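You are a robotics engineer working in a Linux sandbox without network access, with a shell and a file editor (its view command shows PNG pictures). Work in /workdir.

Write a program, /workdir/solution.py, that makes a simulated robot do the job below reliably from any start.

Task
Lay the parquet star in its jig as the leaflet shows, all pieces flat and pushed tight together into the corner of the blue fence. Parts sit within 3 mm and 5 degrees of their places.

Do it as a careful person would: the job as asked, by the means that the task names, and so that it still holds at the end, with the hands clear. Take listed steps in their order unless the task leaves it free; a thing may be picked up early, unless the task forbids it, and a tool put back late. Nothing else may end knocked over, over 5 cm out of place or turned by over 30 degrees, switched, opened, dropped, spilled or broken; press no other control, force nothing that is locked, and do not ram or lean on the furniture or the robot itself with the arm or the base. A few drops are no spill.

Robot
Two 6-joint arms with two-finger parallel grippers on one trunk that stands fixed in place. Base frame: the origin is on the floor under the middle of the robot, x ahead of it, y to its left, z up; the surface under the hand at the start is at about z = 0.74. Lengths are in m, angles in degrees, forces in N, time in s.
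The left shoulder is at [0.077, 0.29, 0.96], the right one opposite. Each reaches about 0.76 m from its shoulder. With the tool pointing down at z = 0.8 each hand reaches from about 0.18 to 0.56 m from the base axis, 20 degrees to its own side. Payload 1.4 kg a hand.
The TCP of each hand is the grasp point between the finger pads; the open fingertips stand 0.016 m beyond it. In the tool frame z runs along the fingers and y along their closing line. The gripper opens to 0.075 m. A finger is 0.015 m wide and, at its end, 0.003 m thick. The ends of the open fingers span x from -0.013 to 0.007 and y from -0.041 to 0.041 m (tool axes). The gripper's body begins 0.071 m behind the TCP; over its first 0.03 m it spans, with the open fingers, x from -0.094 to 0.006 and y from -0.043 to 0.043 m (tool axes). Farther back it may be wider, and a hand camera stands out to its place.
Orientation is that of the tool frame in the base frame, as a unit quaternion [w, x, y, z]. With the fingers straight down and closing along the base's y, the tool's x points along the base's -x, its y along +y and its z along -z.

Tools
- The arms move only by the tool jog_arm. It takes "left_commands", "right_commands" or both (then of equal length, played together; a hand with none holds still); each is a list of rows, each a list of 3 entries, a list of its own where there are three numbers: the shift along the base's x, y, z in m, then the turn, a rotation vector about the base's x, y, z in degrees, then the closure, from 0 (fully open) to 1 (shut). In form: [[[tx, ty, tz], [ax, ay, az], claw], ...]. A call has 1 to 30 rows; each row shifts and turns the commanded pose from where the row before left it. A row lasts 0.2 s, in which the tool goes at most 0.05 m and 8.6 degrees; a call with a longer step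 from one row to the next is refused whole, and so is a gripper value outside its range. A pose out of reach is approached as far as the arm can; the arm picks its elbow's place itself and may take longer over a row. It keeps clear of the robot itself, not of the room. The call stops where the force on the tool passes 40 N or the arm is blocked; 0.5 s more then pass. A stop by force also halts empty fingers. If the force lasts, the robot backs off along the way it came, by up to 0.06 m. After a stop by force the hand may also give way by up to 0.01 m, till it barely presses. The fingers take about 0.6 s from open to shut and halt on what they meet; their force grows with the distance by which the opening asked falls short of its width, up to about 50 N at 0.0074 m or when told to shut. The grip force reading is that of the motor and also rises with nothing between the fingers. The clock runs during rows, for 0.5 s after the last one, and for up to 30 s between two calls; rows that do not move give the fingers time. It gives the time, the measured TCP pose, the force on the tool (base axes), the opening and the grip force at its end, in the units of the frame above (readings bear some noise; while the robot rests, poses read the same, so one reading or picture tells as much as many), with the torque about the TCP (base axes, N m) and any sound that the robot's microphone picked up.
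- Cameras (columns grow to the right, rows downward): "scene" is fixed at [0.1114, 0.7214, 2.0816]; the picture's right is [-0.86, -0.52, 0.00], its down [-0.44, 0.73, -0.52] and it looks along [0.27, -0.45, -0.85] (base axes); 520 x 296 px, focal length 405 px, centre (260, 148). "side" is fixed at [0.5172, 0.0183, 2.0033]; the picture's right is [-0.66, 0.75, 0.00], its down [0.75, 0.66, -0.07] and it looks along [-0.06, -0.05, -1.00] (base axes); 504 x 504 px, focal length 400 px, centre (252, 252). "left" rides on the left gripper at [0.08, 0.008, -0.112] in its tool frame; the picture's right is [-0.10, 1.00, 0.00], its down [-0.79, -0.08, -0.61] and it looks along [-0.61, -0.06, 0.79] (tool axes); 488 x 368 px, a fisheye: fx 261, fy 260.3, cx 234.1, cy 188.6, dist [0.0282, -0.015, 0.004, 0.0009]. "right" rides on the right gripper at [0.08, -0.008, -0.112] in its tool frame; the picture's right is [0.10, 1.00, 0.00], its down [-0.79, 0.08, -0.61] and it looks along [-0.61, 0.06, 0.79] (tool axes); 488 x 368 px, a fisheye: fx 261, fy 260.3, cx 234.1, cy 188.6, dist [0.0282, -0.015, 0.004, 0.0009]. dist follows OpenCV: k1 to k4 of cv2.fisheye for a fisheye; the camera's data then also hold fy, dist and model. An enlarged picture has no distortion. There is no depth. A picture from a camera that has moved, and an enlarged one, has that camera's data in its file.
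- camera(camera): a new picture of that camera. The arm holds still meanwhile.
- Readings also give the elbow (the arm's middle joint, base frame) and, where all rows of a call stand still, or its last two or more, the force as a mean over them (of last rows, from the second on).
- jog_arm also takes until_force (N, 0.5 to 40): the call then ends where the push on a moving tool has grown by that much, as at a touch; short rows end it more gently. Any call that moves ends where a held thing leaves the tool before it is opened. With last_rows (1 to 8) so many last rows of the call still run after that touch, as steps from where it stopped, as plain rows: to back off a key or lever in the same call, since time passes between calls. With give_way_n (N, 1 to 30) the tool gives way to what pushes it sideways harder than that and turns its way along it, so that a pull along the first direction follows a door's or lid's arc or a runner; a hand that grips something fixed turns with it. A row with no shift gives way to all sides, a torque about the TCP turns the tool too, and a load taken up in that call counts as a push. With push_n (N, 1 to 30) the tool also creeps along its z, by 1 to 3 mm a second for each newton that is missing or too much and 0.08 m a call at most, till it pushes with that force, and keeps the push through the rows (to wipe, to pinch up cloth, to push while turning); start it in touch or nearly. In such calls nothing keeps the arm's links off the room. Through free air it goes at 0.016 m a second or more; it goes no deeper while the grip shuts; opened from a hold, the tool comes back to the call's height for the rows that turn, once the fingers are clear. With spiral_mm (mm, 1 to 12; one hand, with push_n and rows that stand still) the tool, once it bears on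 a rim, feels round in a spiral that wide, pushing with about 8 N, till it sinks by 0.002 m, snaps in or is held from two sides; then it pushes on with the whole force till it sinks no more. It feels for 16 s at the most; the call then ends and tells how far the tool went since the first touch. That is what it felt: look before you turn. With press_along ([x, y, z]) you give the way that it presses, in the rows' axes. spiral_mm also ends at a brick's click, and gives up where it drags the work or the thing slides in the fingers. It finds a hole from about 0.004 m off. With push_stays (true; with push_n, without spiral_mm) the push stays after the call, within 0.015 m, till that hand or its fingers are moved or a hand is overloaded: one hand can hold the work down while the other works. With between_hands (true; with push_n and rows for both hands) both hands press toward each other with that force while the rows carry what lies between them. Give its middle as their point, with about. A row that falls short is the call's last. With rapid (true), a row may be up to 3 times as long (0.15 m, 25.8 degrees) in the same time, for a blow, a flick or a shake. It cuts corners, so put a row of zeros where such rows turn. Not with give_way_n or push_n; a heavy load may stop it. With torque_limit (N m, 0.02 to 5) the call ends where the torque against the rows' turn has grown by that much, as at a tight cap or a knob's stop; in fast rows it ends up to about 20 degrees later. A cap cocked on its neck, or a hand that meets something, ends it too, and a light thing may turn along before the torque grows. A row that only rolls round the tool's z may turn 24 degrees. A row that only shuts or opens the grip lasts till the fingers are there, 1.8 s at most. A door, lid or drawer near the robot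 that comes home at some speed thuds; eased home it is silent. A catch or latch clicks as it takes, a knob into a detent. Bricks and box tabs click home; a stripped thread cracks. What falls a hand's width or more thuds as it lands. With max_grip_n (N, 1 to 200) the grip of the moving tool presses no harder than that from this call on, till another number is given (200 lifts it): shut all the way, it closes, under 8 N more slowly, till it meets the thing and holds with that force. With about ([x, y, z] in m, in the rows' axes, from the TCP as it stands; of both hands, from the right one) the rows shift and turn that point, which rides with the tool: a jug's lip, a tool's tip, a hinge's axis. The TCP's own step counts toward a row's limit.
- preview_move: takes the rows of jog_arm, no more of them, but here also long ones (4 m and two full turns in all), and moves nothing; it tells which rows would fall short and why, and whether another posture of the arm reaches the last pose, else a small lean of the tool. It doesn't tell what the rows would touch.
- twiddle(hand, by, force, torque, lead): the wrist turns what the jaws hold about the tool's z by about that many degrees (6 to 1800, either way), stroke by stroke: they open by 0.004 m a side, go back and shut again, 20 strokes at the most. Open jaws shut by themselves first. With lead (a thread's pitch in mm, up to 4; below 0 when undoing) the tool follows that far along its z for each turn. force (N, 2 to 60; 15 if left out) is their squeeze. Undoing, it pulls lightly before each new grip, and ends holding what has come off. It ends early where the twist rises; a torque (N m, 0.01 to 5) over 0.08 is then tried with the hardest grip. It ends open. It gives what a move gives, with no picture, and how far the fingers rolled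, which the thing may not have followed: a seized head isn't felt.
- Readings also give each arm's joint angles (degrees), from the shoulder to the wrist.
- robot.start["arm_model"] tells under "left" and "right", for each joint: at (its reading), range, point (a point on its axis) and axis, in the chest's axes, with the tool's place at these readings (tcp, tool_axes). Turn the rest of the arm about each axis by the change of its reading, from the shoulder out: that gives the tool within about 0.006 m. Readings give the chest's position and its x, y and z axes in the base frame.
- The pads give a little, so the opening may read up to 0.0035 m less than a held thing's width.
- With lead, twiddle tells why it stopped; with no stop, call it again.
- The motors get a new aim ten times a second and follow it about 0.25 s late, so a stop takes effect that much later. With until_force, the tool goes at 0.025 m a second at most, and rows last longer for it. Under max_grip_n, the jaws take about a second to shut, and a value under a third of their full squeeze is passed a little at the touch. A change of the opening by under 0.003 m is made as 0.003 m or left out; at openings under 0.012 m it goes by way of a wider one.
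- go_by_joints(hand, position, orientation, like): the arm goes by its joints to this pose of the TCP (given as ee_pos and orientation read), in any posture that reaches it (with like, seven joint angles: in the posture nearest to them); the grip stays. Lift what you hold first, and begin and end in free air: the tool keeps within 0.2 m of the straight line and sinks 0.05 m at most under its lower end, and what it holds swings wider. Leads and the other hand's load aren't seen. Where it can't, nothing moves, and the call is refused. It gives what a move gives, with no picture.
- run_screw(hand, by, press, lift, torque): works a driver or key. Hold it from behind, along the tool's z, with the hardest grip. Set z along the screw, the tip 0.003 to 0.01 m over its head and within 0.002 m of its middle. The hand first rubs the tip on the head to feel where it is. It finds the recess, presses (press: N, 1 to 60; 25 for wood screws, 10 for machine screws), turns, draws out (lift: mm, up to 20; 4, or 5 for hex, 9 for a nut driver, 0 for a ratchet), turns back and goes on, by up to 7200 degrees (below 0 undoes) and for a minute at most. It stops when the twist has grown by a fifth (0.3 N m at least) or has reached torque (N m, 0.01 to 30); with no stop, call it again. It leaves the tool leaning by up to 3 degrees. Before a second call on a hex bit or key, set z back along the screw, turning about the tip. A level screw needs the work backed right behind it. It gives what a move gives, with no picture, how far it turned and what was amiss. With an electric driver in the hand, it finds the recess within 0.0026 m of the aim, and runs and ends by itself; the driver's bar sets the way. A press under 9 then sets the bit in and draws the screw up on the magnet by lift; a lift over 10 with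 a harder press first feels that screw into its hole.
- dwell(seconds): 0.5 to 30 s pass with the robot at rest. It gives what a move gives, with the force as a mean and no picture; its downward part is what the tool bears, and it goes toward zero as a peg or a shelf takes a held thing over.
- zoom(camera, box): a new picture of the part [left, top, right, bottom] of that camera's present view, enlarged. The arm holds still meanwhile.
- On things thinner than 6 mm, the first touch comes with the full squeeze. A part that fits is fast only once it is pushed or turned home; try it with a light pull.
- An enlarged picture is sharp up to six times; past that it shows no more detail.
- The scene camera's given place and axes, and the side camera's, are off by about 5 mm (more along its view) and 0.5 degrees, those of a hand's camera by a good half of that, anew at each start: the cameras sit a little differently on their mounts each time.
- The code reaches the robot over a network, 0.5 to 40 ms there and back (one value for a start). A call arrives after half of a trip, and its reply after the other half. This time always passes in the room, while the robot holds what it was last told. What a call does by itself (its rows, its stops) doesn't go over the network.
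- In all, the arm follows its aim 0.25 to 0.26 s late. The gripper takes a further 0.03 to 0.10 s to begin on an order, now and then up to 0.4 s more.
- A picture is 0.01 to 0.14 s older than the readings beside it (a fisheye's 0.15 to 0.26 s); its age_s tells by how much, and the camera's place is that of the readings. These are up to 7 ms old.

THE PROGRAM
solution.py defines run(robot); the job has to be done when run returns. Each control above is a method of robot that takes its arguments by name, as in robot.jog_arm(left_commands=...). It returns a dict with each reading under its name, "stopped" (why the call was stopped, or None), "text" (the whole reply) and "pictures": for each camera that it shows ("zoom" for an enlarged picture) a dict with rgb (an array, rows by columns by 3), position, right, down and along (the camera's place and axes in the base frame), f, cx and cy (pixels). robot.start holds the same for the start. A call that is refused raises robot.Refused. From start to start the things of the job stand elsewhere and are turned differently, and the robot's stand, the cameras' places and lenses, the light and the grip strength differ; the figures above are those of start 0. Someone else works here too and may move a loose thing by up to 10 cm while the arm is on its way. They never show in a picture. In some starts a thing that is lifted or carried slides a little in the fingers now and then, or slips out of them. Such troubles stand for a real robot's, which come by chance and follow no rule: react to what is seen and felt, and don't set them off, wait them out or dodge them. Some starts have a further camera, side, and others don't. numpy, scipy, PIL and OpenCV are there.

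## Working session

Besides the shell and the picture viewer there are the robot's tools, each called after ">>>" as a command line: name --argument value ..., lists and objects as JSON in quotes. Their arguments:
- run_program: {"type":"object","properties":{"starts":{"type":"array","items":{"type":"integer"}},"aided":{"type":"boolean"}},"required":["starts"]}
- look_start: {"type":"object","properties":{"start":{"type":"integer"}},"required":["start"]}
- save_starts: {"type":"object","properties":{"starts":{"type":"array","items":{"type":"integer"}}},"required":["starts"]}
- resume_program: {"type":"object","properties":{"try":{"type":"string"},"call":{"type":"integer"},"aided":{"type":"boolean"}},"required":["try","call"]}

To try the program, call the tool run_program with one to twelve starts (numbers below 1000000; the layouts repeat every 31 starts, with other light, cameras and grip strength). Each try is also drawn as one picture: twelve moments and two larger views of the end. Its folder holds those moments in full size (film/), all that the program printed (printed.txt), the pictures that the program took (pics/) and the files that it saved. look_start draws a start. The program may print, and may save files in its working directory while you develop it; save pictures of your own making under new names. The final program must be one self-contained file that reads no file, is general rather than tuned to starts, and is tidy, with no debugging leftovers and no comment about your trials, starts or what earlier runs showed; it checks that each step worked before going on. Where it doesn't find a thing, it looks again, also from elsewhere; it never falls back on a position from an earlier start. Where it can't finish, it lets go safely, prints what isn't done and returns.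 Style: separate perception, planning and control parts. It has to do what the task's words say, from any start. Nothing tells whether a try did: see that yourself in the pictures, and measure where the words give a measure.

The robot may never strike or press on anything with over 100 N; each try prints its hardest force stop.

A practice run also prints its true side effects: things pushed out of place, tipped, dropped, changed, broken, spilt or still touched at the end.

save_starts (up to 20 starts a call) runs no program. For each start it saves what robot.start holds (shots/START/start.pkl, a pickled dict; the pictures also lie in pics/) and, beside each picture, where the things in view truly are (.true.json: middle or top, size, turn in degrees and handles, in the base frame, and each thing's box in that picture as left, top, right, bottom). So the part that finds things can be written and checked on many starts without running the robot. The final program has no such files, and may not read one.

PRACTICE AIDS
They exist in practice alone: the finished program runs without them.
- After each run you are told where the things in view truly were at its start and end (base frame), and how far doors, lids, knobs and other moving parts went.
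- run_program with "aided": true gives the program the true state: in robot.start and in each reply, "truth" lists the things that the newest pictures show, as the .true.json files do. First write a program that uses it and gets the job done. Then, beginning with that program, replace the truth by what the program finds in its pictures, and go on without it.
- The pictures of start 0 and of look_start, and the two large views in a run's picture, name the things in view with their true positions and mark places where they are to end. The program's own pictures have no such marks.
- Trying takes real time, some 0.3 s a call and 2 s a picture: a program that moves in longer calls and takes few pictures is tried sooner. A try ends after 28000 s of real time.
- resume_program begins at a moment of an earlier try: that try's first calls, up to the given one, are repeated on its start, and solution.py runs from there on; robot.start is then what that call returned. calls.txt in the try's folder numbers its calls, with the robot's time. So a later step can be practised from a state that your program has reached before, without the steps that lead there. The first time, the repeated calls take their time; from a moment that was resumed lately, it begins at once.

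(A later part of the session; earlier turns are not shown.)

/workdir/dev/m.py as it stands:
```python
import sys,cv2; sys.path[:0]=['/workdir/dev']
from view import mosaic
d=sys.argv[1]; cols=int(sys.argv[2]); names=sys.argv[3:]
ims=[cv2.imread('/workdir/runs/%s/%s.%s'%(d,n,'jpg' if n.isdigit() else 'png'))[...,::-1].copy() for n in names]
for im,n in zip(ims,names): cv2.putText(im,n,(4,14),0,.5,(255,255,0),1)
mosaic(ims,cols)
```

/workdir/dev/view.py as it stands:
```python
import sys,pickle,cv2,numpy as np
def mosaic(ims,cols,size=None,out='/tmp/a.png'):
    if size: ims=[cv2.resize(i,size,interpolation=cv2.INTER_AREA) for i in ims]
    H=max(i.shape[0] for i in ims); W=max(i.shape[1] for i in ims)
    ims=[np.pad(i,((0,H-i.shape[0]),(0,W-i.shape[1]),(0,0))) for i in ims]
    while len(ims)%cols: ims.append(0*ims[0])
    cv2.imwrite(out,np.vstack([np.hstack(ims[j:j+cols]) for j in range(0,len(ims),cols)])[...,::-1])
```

View /tmp/a.png

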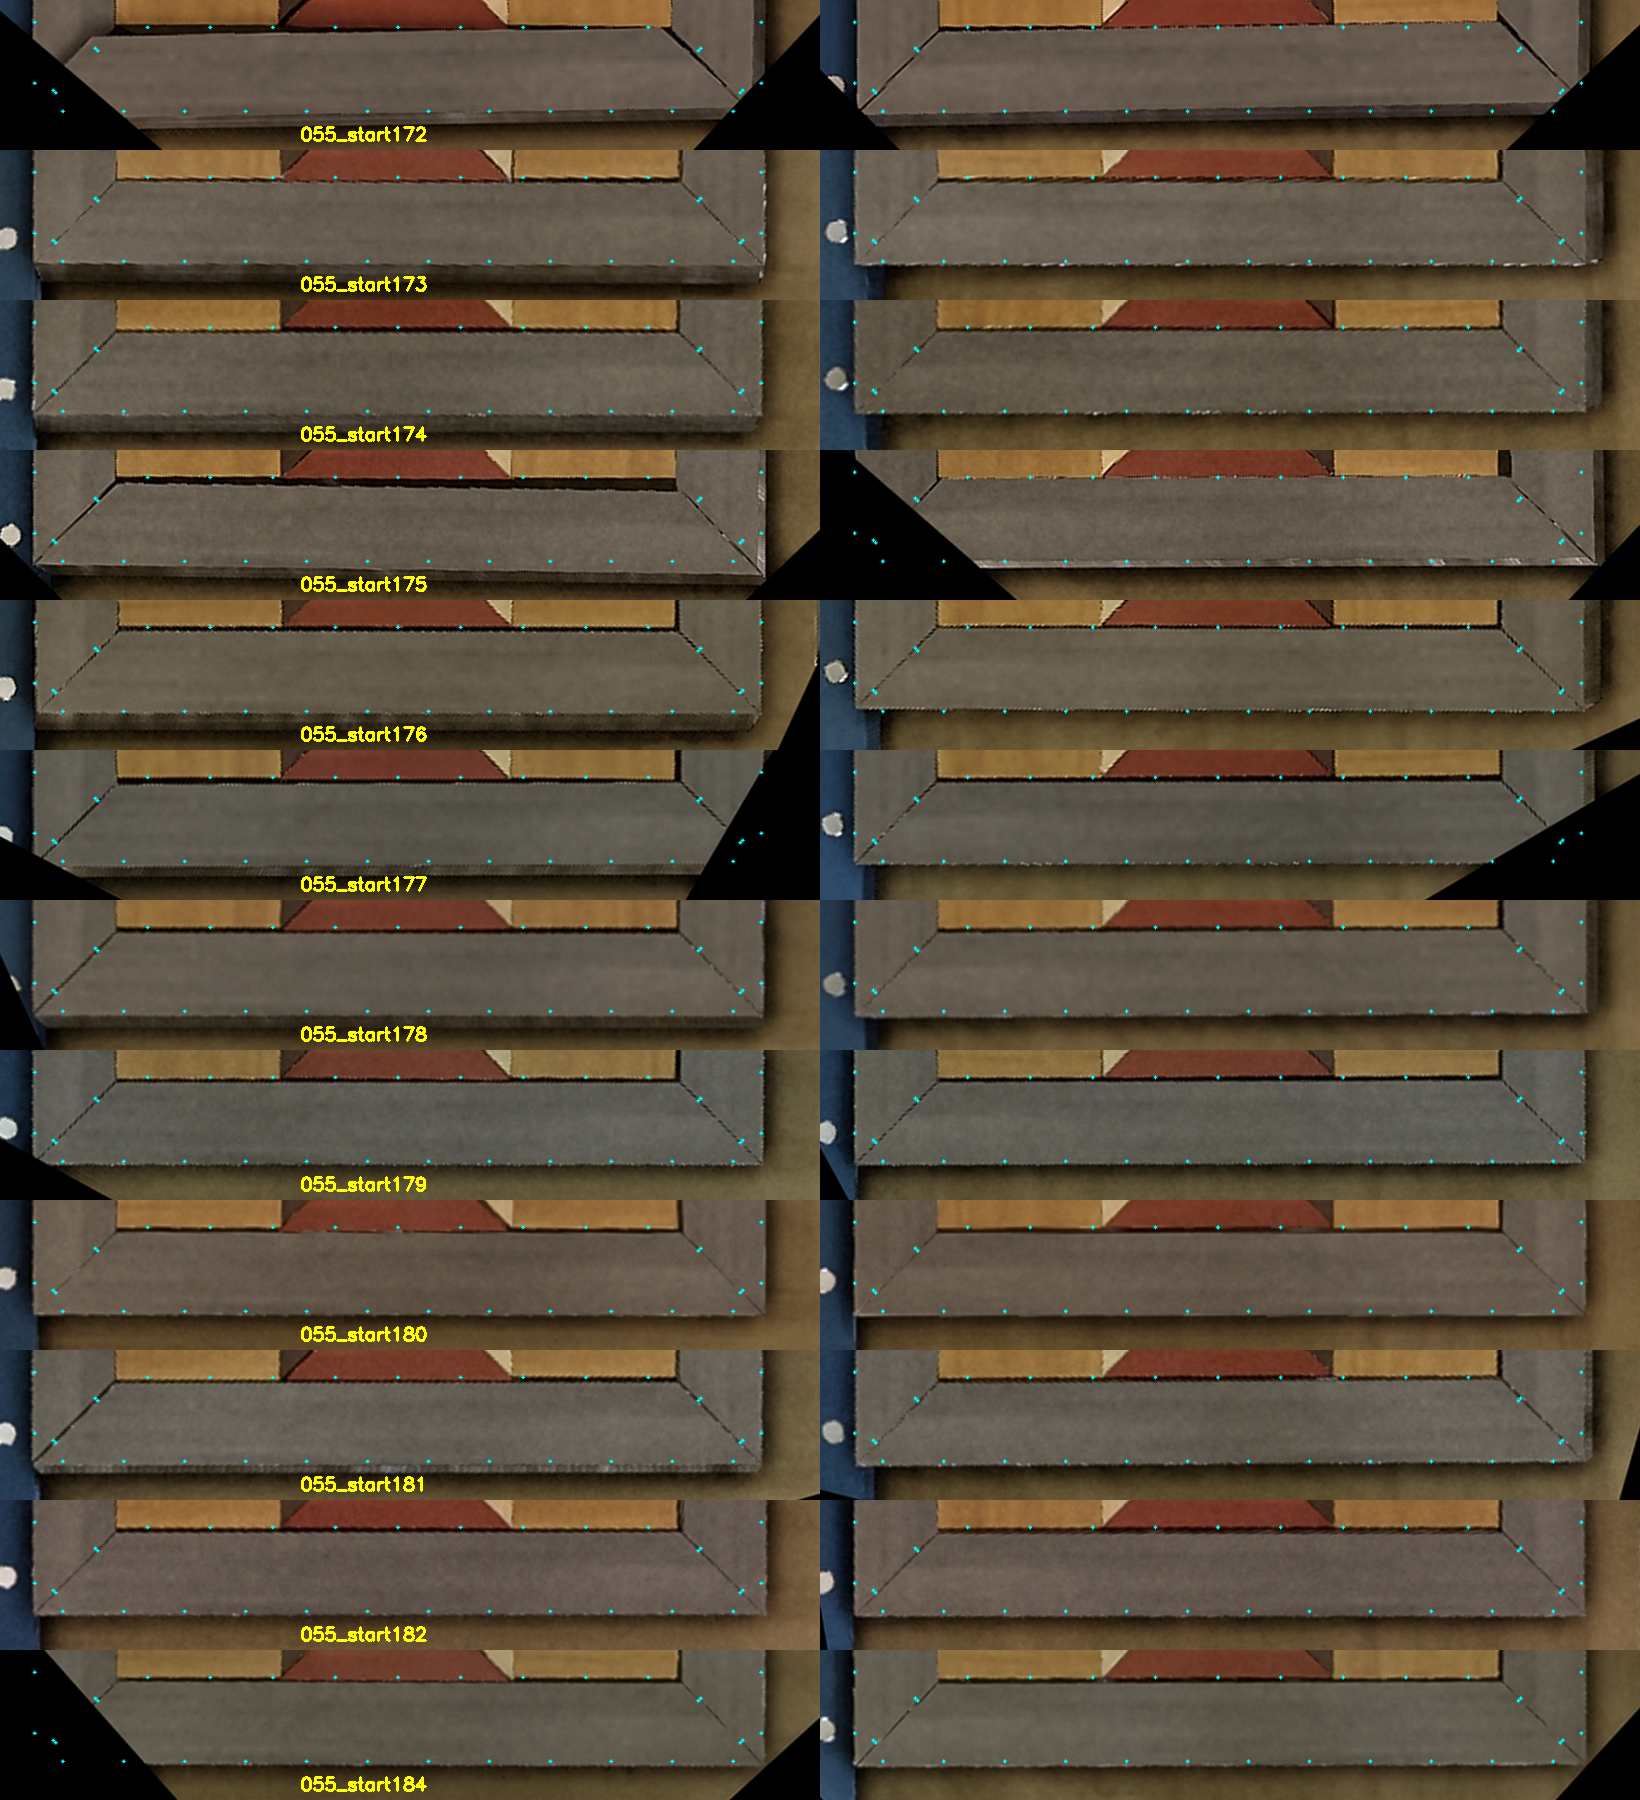

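```bash
cd /workdir/dev; python audit.py ../runs/042_* >/dev/null; cp /tmp/a.png /tmp/b.png; python audit.py ../runs/041_* >/dev/null; cp /tmp/a.png /tmp/c.png; python audit.py ../runs/034_* > /dev/null; for f in a b c; do python -c "
import cv2; im=cv2.imread('/tmp/$f.png'); cv2.imwrite('/tmp/$f.png',cv2.resize(im,None,fx=.7,fy=.7,interpolation=cv2.INTER_AREA))"; done
```

```text
(no output)
```

View /tmp/b.png

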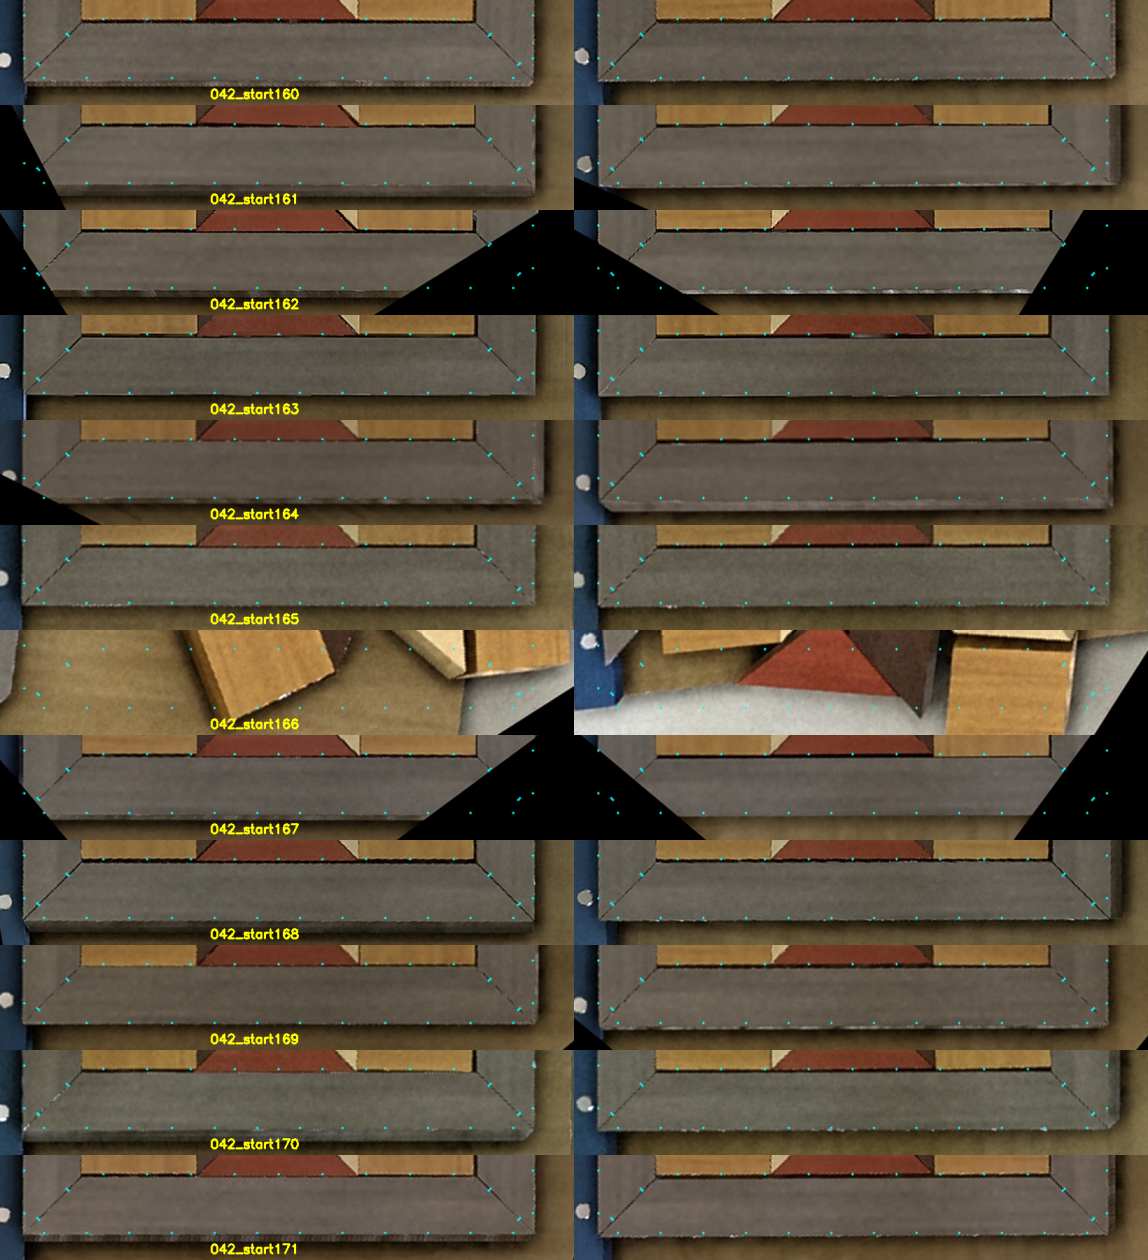

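View /tmp/c.png

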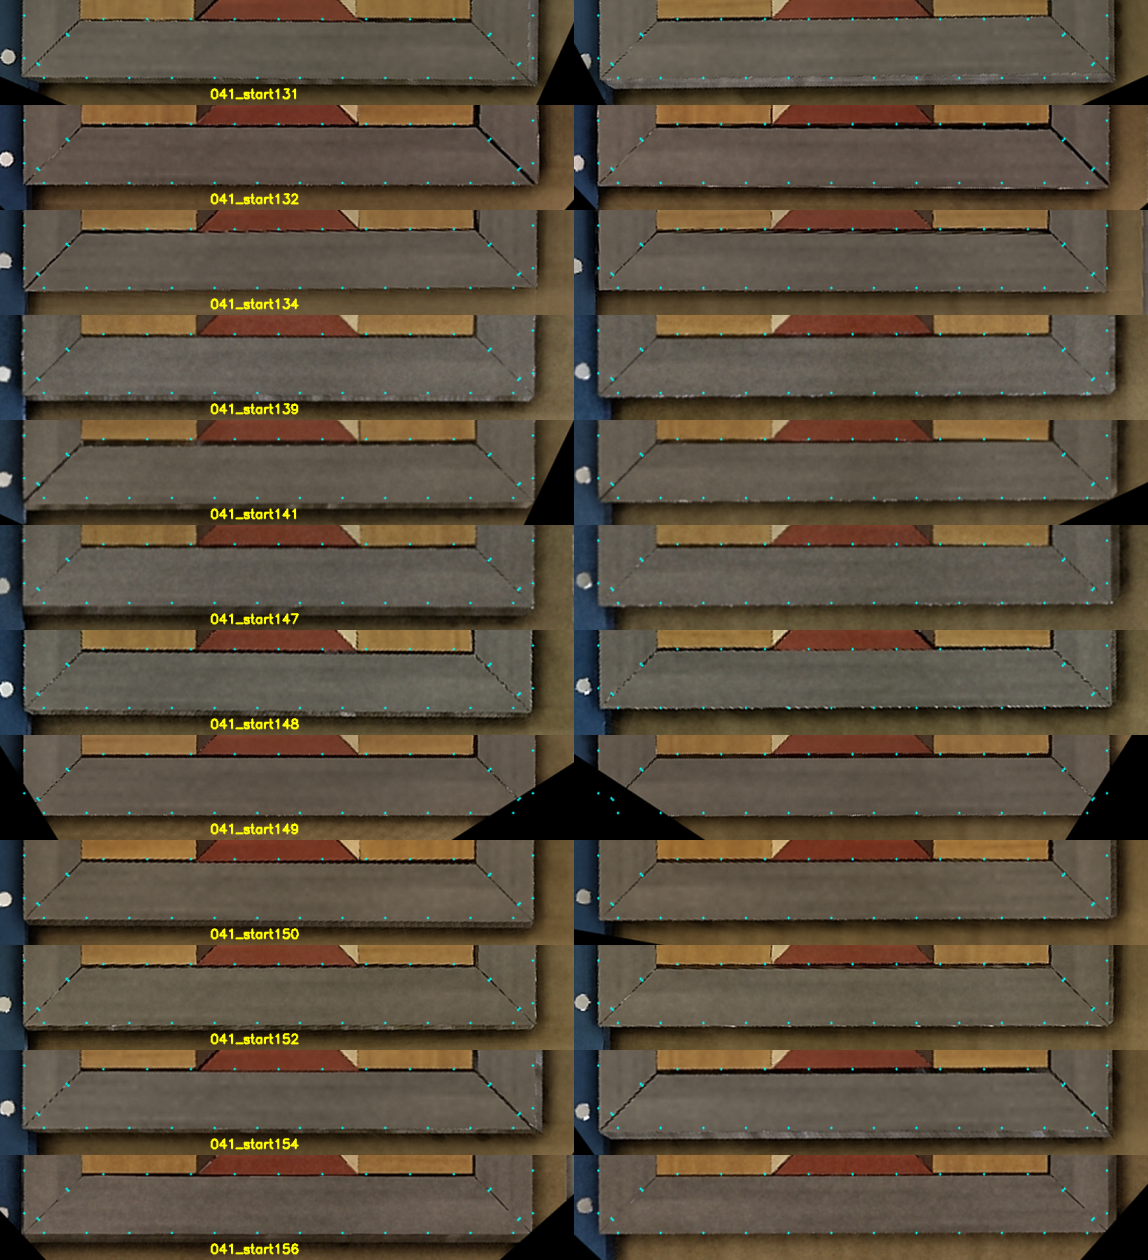

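View /tmp/a.png

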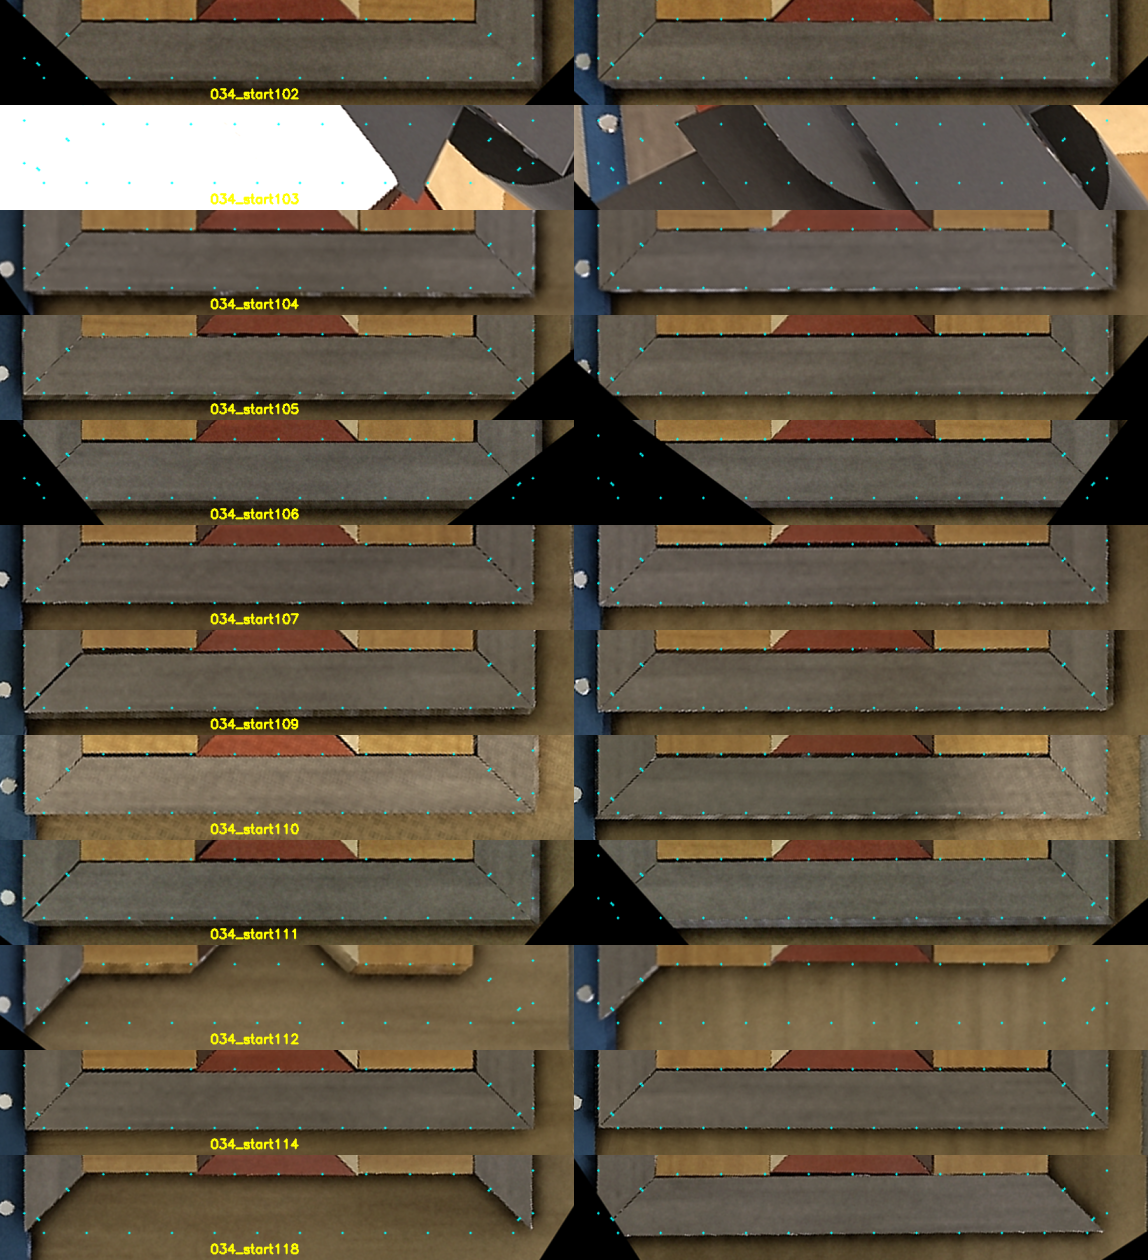

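```bash
cd /workdir/dev; grep -n "r13" ../runs/055_start172/log.txt | head -40; grep -B8 -A3 "CARRY right r13 (612" ../runs/055_start172/log.txt; python m.py 055_start172 2 145 146 147 148; grep -h -A7 "CARRY.* r[0-9]" ../runs/055_*/log.txt ../runs/042_*/log.txt | grep "carried" | awk '{print $5,$6,$7,$8,$9}' | tr '\n' ';'
```

```text
8:  44       pic 8 r tip [ 3.17 -1.25  7.07] seen 7 0.79 J0.70 +s11(492,-265,17) +r12(570,-254,-90) +r13(646,-232,87)
417: 888 fetch ['r3', 'r13']
444: 980 fetch ['r13']
446: 996 PUSH right r13 (650,-226,88) (685,-276,749 h7 t37 r0) open 0 by [-66.  -0.] gain 25.1 expect (605,-225,74)
449:1003       pic 146 r tip [-0.68  0.63 -0.44] seen 5 0.80  r13 moved 6
451:1003 CARRY right r13 (612,-226,74) (618,-204,746 h-106 t-15 r0) open 46 -> (-247,-130,-90) final cost 4.4
457:1020       pic 148 r tip [-4.73  1.69 -0.12] seen 13 0.87  r13 moved 7
460:1043 PUSH left r13 (354,53,-90) (312,92,759 h0 t-11 r0) open 75 by [27.  6.] gain 14.2 expect (369,53,-89)
463:1050       pic 150 l tip [-0.46 -0.24  0.38] seen 14 0.85  r13 moved 8
465:1054 PUSH left r13 (363,53,-90) (339,82,758 h-92 t5 r0) open 0 by [17.  5.] gain 5.1 expect (369,53,-89)
468:1061       pic 151 l tip [-0.6  -0.95 -0.61] seen 18 0.84 J0.64 r13 moved 6
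470:1072       pic 152 r tip [ 0.86 -0.24  0.55] seen 14 0.83  r13 moved 5
473:1097       pic 155 l tip [0.1  0.2  0.29] seen 20 0.85 J0.74 r13 moved 7
477:1116       pic 157 l tip [ 0.42  0.18 -0.1 ] seen 18 0.85 J0.63 r13 moved 7
 980 ===== D
 980 fetch ['r13']
 992       pic 145 r tip [-1.81  0.76 -0.41] seen 3 0.83  
 996 PUSH right r13 (650,-226,88) (685,-276,749 h7 t37 r0) open 0 by [-66.  -0.] gain 25.1 expect (605,-225,74)
 997     lower True [-0.49  4.97  2.87] F [-7.4 -0.1  1.5]
 999     stroke lag [5.41 3.92 3.71] F [ 5.9 -0.3  0.5]
1003       pic 146 r tip [-0.68  0.63 -0.44] seen 5 0.80  r13 moved 6
1003    pushed (612,-226,74) miss [ 6.21 -1.05] -0.9 | T4(-1.0,0.4,-1.0) C(-0.4,-0.2,-0.6)
1003 CARRY right r13 (612,-226,74) (618,-204,746 h-106 t-15 r0) open 46 -> (-247,-130,-90) final cost 4.4
1007     lower True [0.21 3.15 1.97] F [-6.7 -0.2  2. ]
1008     shut 27.0
1008     picked True 27.0
[0.56 4.83] 1.1  ;[1.25 3.48] -0.1  ;[1.72 1.24] 0.2  ;[1.57 2.9 ] -0.5 ;[0.63 2.06] 0.0  ;[0.07 6. ] 3.7 ;[0.67 2.73] 0.3  ;[-1.53 6.88] 0.0  ;[-2.38 2.21] 0.4  ;[ 41.38 122.53] 41.2 ;[-0.48 1.38] 0.4  ;[-0.63 0.84] -0.1  ;[2.11 0.93] 0.2  ;[2.04 2.73] -0.1  ;[1.11 1.68] 0.3  ;[3.53 0.05] -0.1  ;[3.38 8.36] -1.1  ;[ 62.03 -356.83] 176.3 ;[ 1.67 -2.77] -0.0 ;[1.37 0.27] 0.0  ;[0.58 0.59] -0.1  ;[ 1.18 -0.75] -0.1 ;[-1.6 2.28] -0.3  ;[ 0.02 -0.36] 0.0 ;[2.39 2.7 ] -0.9 ;[-0.1 2.04] -0.1  ;[1.61 1.63] -0.3  ;[2.14 1.22] -0.1  ;[-0.78 1.8 ] 0.0 ;[-0.82 1.68] 0.5  ;[2.34 2.52] -0.2  ;[2.12 3.53] -0.2  ;[3.38 3.49] -0.3  ;[-1.22 3.02] -0.1  ;[-0.34 -0.5 ] -0.2 ;[-5.59 0.76] 0.4  ;[2.89 3.96] 0.6  ;[4.3 4.4] -0.3  ;[-2.25 -0.02] -0.4  ;[-1.5 1.04] -0.2  ;[-0.95 0.15] 0.7  ;[-1.36 -0. ] -1.3 ;[-2.12 -2.82] -0.4  ;[-0.19 -2.41] -0.5  ;[-0.02 3.36] -0.7  ;[-1.36 -0.46] -1.5  ;[-4.06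 1.61] -1.5  ;[-2.08 0.65] -0.2  ;[ 7.1 -182.58] 6.5 ;[ 2. -2.07] 1.7 ;[ 4.51 -3.09] 0.0 ;[ 1.92 -4.9 ] 1.8;[ 2.19 -4.17] 0.5 ;[-3.18 0.46] -0.2  ;[-0.68 -0.58] -0.8  ;[ 1.51 -7.62] 1.3 ;[-1.29 -0.72] 0.1  ;[ 2.87 -2.5 ] 0.8;[ 0.28 -3.18] 1.3 ;[0.41 1.47] 0.6  ;[-0.74 0.61] 0.6  ;[0.37 1.6 ] 0.5 ;[ 0.38 -1.56] 0.2 ;[1.12 1.12] 0.2  ;[ 0.21 -0.32] -0.0 ;[ 0.92 -0.23] -0.1 ;[-1.44 1.47] -0.1  ;[-0.61 -0.76] -0.3  ;[-1.11 0.86] -0.4  ;[-0.41 -0.82] -0.3  ;[-1.63 1.51] 0.2  ;[ 0.6 -0.83] 0.0 ;[2.03 1.09] 0.3  ;[ 0.89 -1.86] 1.0 ;[0.56 0.64] 0.1  ;[ 1.94 -0.11] -0.4 ;[-4.8 0.58] -0.1  ;[ 1.93 -1.36] -0.3 ;[-2.08 0.06] -0.7  ;[ 247.88 -294.35] -9.9 ;[ 247.8 -294.48] -9.9 ;[ 247.73 -294.74] -9.9 ;[-2.57 -0.33] 0.7  ;[-20.62 396.5 ] -178.9 ;[1.98 0.78] -0.0  ;[-0.06 -0.46] 0.5  ;[-0.68 0.42] 0.2  ;[-0.03 -0.76] -0.0  ;[-0.91 2.85] -0.8  ;[ 1.15 -0.59] 0.4 ;[-0.76 -1.74] 0.3  ;[-0.41 0.51] 0.3  ;[-3.54 -0.85] 0.1  ;[-0.78 0.46] -0.1  ;[ 0.87 -1.98] -0.2 ;[-0.86 1.48] 0.4  ;[6.45 2.56] -0.2  ;[-3.9 2.53] 0.1  ;[2.24 0.7 ] 0.1 ;[-2.74 0.75] -0.2  ;[-1.9 -0.17] -0.4  ;[-2.28 -2.05] -0.0  ;[-1.14 -1.18] 0.1  ;[-1.1 -1.6] 1.1  ;[-2.92 4.45] -1.1  ;[-1.6 2.5] -0.4  ;[-0.71 -3.62] 0.1  ;[-4.69 1.12] -0.4  ;[-128.36 346.21] 60.8  ;[-0.91 -1.98] -0.2  ;[-1.4 -1.93] 0.1  ;[-1.51 -0.97] -0.6  ;[-1.21 2.12] -0.5  ;[-4.51 7.14] 0.4  ;[-3.9 -3.4] -0.3  ;[-1.28 3.43] -0.0  ;[-1.03 2.73] 0.8  ;[-5.72 -2. ] 0.9 ;[-2.37 0.41] -0.1  ;[-0.71 -2.18] 0.0  ;[ 0.12 -1.56] -0.1 ;[1.59 2.62] 1.9  ;[2.52 2.07] 0.4  ;[-4.09 -5.12] -0.3  ;[-0.5 -2.97] 0.5  ;[-0.47 -1.68] 0.5  ;[-1.29 3.46] 0.2  ;[-0.2 -3.99] -2.9  ;[1.84 2.3 ] -0.4 ;[-0.98 -2.09] 0.4  ;[1.73 5.34] -0.5  ;[-2.69 1.8 ] -0.8 ;[ 0.34 -5.51] -0.1 ;[-0.48 -0.34] 0.5  ;[3.26 0.8 ] -0.2 ;[ 1.23 11.23] -0.7 ;[-2.99 1.53] 0.4  ;[-2.64 0.67] -0.1  ;[-1.31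 4.95] 0.2  ;[-4.35 -1.47] 1.3  ;[-1.47 1.16] 0.3  ;[-3.3 1.52] -0.9  ;[-3.44 -3.09] 0.9  ;[-2.15 -3.47] 0.4  ;[-1.92 -5.3 ] 0.1 ;[-3.2 -3.58] 0.8  ;[-2.04 -4.27] 0.3  ;[-1.47 0.08] -0.3  ;[ 1.61 -2.6 ] -0.4;[-1.97 -1.02] -0.3  ;[ 0.32 -5.8 ] -0.4;[2.39 0.78] -0.2  ;[ 0.07 -2.39] 0.3 ;[-0.99 -6.53] 0.6  ;[ 0.62 -4.84] 0.6 ;[-1.11 1.24] -0.1  ;[ 0.67 -0.56] -0.1 ;[-2.81 -1.54] -0.7  ;[0.15 2.13] -0.7  ;[-0.92 -1.56] 0.1  ;[-2.21 0.75] -0.2  ;[-2.62 0.22] 0.7  ;[-1.65 -0.31] -0.4  ;[0.19 0.18] 0.3  ;[-2.38 0.02] -0.3  ;[0.26 2.94] -0.4  ;[-0.07 2.58] 0.2  ;[-1.02 3.15] 0.5  ;[-0.46 8.96] -0.2  ;[-0.58 2.89] 0.2  ;[0.76 0.73] 0.5  ;[-4.66 -4.44] -0.1  ;[1.7 3.05] 0.5  ;[-3.19 -1.78] 0.3  ;[-2.76 8.01] 0.4  ;[ 0.53 -2.49] 0.1 ;[-1.33 -0.01] -0.5  ;[-2.96 -0.2 ] -0.5 ;[-2.7 4.8] 0.7  ;[-2.4 0.46] -0.8  ;[-1.66 1.01] 0.7  ;[-4.13 0.01] -0.6  ;[-3.47 -0.93] 0.8  ;[-0.19 1.09] 0.5  ;[-1.28 -1.73] -0.1  ;[-4.35 -0.58] -0.9  ;[-0.36 0.67] 0.1  ;[0.37 0.38] -0.1  ;[-0.68 -2.88] 0.2  ;[-0.54 -1.29] 0.1  ;[ 1.14 -0.77] -0.5 ;[-0.9 -1.34] 0.3  ;[-1.31 -0.28] 0.4  ;[ 0.08 -1.97] -0.2 ;[-1.74 -2.33] 0.8  ;[ 1.62 -1.17] 0.1 ;[ 0.83 -2.31] 0.0 ;[ 0.04 -0.65] -0.5 ;[ 1.45 -1.45] -0.4 ;[-1.09 -2.02] -0.2  ;[2.15 0.93] 0.8  ;[1.2 1.66] 0.7  ;[3.16 3.23] 0.3  ;[-0.14 0.89] 1.4  ;[1.48 2.36] 0.5  ;[ 0.04 -0.46] -0.2 ;[3.61 0.84] -0.1  ;[2.65 1.89] -0.1  ;[-1.2 2.49] -0.1  ;[2.47 0.55] 0.0  ;[0.22 3.57] 0.1  ;[ 2.93 -0.13] -0.5 ;[-1.74 1.86] 0.2  ;[-1.52 0.33] 2.4  ;[-1.85 1.11] 0.1  ;[3.08 1.33] 0.2  ;[2.76 0.57] -0.3  ;[ 1.72 -2.82] -0.4 ;[-2.09 1.35] 0.7  ;[-8.17 -2.07] 0.3  ;[-1.16 0.9 ] -0.2 ;[-1.81 3.08] 0.2  ;[-3.09 1.76] -0.1  ;[0.2 2.67] 0.4  ;[-0.87 2.39] -0.1  ;[-1.45 -0.75] 0.8  ;[-5.51 3.06] 1.2  ;[-2.58 1.53] 0.2  ;[-6.37 -2.54] -0.8  ;[ 0.09 -1.27] -0.6 ;[-5.69 4.15] -0.3  ;[-4.25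 -1.01] 0.1  ;[-0.39 1.94] 0.1  ;[-3.23 -1.42] -0.6  ;[ 0.1 -2.47] -0.5 ;[ 1.75 -2.9 ] -0.1;[-1.94 1.22] -0.3  ;[0.34 0.85] -0.1  ;[ 0.86 -2.74] 0.8 ;[-0.46 0.02] 0.1  ;[-0.44 1.36] 0.0  ;[0.1 0.86] 0.1  ;[0.01 1.26] -0.6  ;[-0.88 2.53] 0.6  ;[-0.15 -0.68] -0.8  ;[-3.85 1.36] -0.0  ;[-1.46 3.27] 0.7  ;[-0.64 1.43] 0.3  ;[-1.45 2.69] -0.0  ;[0.18 2.55] -0.1  ;[0.56 1.11] -0.9  ;[-1.1 1.04] -2.7  ;[-1.18 2.37] 0.2  ;[-0.53 2.55] -0.1  ;[-2.26 1.88] 0.3  ;[0.95 2.6 ] 0.5 ;[-1.25 4.55] 0.7  ;[-2.91 3.95] 0.6  ;[ 2.15 -0.08] 0.4 ;[-0.66 -0.23] -0.0  ;[ 1.16 -1.93] -0.5 ;[ 0.13 -0.99] 0.4 ;[-0.7 -1.79] -0.1  ;[-1.5 0.15] -0.4  ;[-1.72 -1.42] -0.6  ;[-1.11 -1.18] 0.0  ;[-0.07 3.68] -0.4  ;[-1.28 0.34] -0.2  ;[-2.53 -1.06] 1.0  ;[-0.93 -0.56] 0.4  ;[ 1.45 -1.04] -0.1 ;[-1.02 -1.33] -0.5  ;[-1.64 -1.77] 0.2  ;[ 1.18 -0.56] 0.1 ;[-0.85 -3.48] 0.7  ;[-0.77 6.32] 0.7  ;[ 4.98 -8.48] -3.7 ;[1.4 0.47] -1.1  ;[-0.19 -1.2 ] -0.0 ;[ 2.46 -1.58] 0.3 ;[2.09 2.06] 0.2  ;[-2.6 -0.27] -0.8  ;[-0.92 -0.72] -0.4  ;[-0.95 0.18] -0.6  ;[-2.16 -0.9 ] -0.0 ;[-2.61 -1.18] 0.1  ;[-0.91 -2.57] -0.4  ;[-0.81 0.47] -0.8  ;[-1.06 0.49] -0.5  ;[-1.38 2.95] -0.0  ;[-0.53 -1.23] -0.2  ;[-0.71 -2.14] -0.5  ;[-1.1 -3.26] -0.2  ;[-0.74 -0.6 ] -0.4 ;[-0.96 -3.75] -0.3  ;[-0.32 2.38] 0.5  ;[-3.97 0.97] -0.3  ;[-0.48 2.9 ] 0.1 ;[-1.62 2.04] -0.1  ;[-0.34 -2.58] 0.2  ;[-3.14 -1.77] -0.8  ;[-1.31 -2.63] -0.4  ;[-0.2 -0.77] 0.6  ;[-0.92 0.68] 0.1  ;[-1.21 -1.2 ] 0.5 ;[-1.74 -0.81] 0.7  ;[-0.8 -0.24] 0.5  ;[ 0.42 -1.39] -0.2 ;[-0.08 -0.34] -0.9  ;[-0.72 0.88] 0.8  ;[-2.18 1.85] 0.9  ;[-0.29 0.65] -0.3  ;[-1.85 0.52] 0.3  ;[-2.72 1.2 ] -0.2 ;[-0.35 1.45] 0.1  ;[-1.88 0.86] 0.2  ;[-0.26 -1.08] -0.0  ;[-1.22 -0.51] -0.1  ;[-1.9 2.16] 0.3  ;[0.26 0.83] -0.4  ;[0.05 1.76] -0.2  ;[-2.47 -0.53] -0.2  ;[2.17 0.65] -0.3  ;[-0.1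 -5.78] 0.0  ;[-0.62 -2.11] 0.1  ;[0.34 0.44] 0.0  ;[-0.52 -0.4 ] -0.0 ;[-0.94 -0.52] 0.5  ;[ 0.58 -0.42] -0.1 ;[-0.14 0.32] -0.4  ;[1.52 1.1 ] -0.6 ;[-0.73 0.58] 0.5  ;[-1.23 1.26] 0.1  ;[-1.56 -1.59] 0.1  ;[-0.95 -0.23] -0.6  ;[0.88 1.52] 0.7  ;[-1.91 0.43] 0.7  ;[-0.74 -0.15] 0.4  ;[-3.55 -1.52] -0.6  ;[-2.51 -0.93] 0.2  ;[-0.32 -1.82] -0.0  ;[ 1.44 -0.13] -0.4 ;[-0.64 2.22] 0.1  ;[ 1.43 -3.11] 1.0 ;[-3.6 1.22] 0.3  ;[-4.6 -0.47] 0.3  ;[-1.58 -0.12] -0.1  ;[-1.08 1.43] 0.7  ;[-3.06 -0.05] 0.3  ;[-0.34 -0.4 ] 0.6 ;[0.1 2.11] -0.1  ;[-1.24 -0.86] -0.3  ;[-2.95 -2.69] 0.3  ;[-3.93 -1.24] 0.4  ;[-1.61 -0.66] -0.3  ;[-3.3 0.95] -1.2  ;[-1.51 -0.4 ] 0.2 ;[-1.48 -0.69] -0.1  ;[-1.53 -1.9 ] 0.0 ;[-1.33 -1.81] -0.1  ;[-1.62 -1.91] -0.4  ;[-2.39 -2.2 ] -0.1 ;[-5.27 -2.02] 0.5  ;[-1.07 -1.11] 0.1  ;[-1.21 -1.06] -0.4  ;[-0.49 -0.23] -0.3  ;[-0.32 2.11] 0.0  ;[0.65 1.47] 0.2  ;[-1.41 1.41] 1.1  ;[-0.04 -0.12] -0.1  ;[0.98 0.34] -0.1  ;[-1.6 1.46] -0.3  ;[-0.02 1.72] 0.1  ;[2.35 0.26] 0.3  ;[-0.04 1.01] -0.4  ;[0.92 0.29] 1.0  ;[0.75 1.58] 0.6  ;[-0.41 0.2 ] 0.0 ;[-0.08 -0.11] -0.3  ;[-0.73 0.43] 0.3  ;[ 0.69 -0.28] 0.7 ;[2.56 0.83] -0.1  ;[-0.02 8.41] -0.8  ;[-1.61 2.83] 0.7  ;[-0.9 2. ] -0.3 ;[-3.43 1.44] 0.3  ;[-0.45 1.71] 0.6  ;[-1. 1.33] -0.6  ;[-4.01 3.04] 2.6  ;[-1.39 3.17] -1.7  ;[-0.79 1.77] 0.7  ;[0.79 2.17] 0.3  ;[0.46 1.44] -0.0  ;[ 1.8 -0.36] 0.1 ;[-0.42 -0.51] 0.1  ;[ 0.71 -1.74] 0.2 ;[0.07 0.57] -0.7  ;[0.75 0.17] -0.2  ;[0.64 6.02] -0.0  ;[-0.05 4.7 ] 0.4 ;[ 0.13 -0.42] 0.0 ;[-1.63 3.37] 0.5  ;[-2.97 -0.21] 0.9  ;[-1.85 0.87] -0.2  ;[-2.22 -0.53] 0.3  ;[-2.95 -1.03] 0.1  ;[-1.93 1.18] -0.6  ;[-3.1 -1.25] 0.2  ;[-4.82 -1.76] 0.8  ;[-2.99 -0.71] 0.3  ;[0.56 2.92] 0.5  ;[-2.11 -0.55] -0.1  ;[ 0.92 -0.35] -1.9 ;[-2.64 -1.25] 1.5  ;[-2.35 -1.1 ] 0.0 ;[-0.01 1.69] -0.5  ;[6.33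 3.72] 0.3  ;[-0.73 -1.26] -0.4  ;[0.77 5.56] 0.4  ;[-2.18 -1.96] -0.4  ;[3.82 2.21] -0.5  ;[3.02 3.87] 0.5  ;[1.39 1.07] -0.1  ;[-0.07 0.4 ] -0.6 ;[-2.03 0.37] 0.3  ;[-0.72 1.08] -0.1  ;[ 1.66 -1.49] -0.9 ;[1.16 0.02] 0.6  ;[-1.11 2.84] 0.8  ;[-3.22 0.13] 0.9  ;[ 0.91 -1.44] -0.5 ;[-1.21 0.41] -0.3  ;[ 2.59 -1.63] -0.6 ;[-1.22 1.82] 0.4  ;[ 2.09 -1.21] -0.0 ;[ 1.01 -1.01] -0.1 ;[-3.15 -6.42] 2.2  ;[1.82 0.29] -0.4  ;[3.61 2.82] 0.9  ;[-0.39 -2.09] 0.2  ;[ 0.5 -0.07] -0.3 ;[-0.63 0.31] -0.4  ;[0.29 0.04] 0.2  ;[ 0.16 -1.76] 0.1 ;[ 0.77 -0.79] 0.0 ;[-2.21 0.83] 1.1  ;[1.55 1.57] 0.3  ;[ 67.45 217.72] -13.9 ;[-0.58 0.51] -0.1  ;[-2.47 0.24] -0.5  ;[3.62 1.51] 0.3  ;[3.32 2.11] 0.5  ;[-0.69 2.76] 0.2  ;[3.56 1.13] -0.6  ;[-3.67 -0.38] 0.0  ;[2.9 0.72] 0.3  ;[ 3.08 -0.46] -0.0 ;[2.9 2.85] 0.6  ;[-0.43 1.73] 0.0  ;[2.49 2.25] 0.5  ;[-1.26 1.49] 1.0  ;[ 9.49 269.96] -24.9 ;[-0.25 -0.95] 0.1  ;[ 0.67 -0.58] 0.2 ;[-1.25 0.73] 1.0  ;[0.22 0.87] -0.5  ;[-0.88 1.72] -0.1  ;[-1.03 0.49] -0.7  ;[-0.06 -0.14] 0.2  ;[0.47 0.23] 0.0  ;[-2.38 1.56] -0.4  ;[2.34 1.03] -0.3  ;[-0.08 2.65] 0.3  ;[-2.97 0.63] -1.3  ;[-0.4 1.96] -0.4  ;[-3.17 4.25] -0.5  ;[ 1.41 -1.07] 0.3 ;[ 0.62 -1.63] -0.8 ;[ 2.29 -1.58] -0.2 ;[2.26 3.28] 0.1  ;
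```

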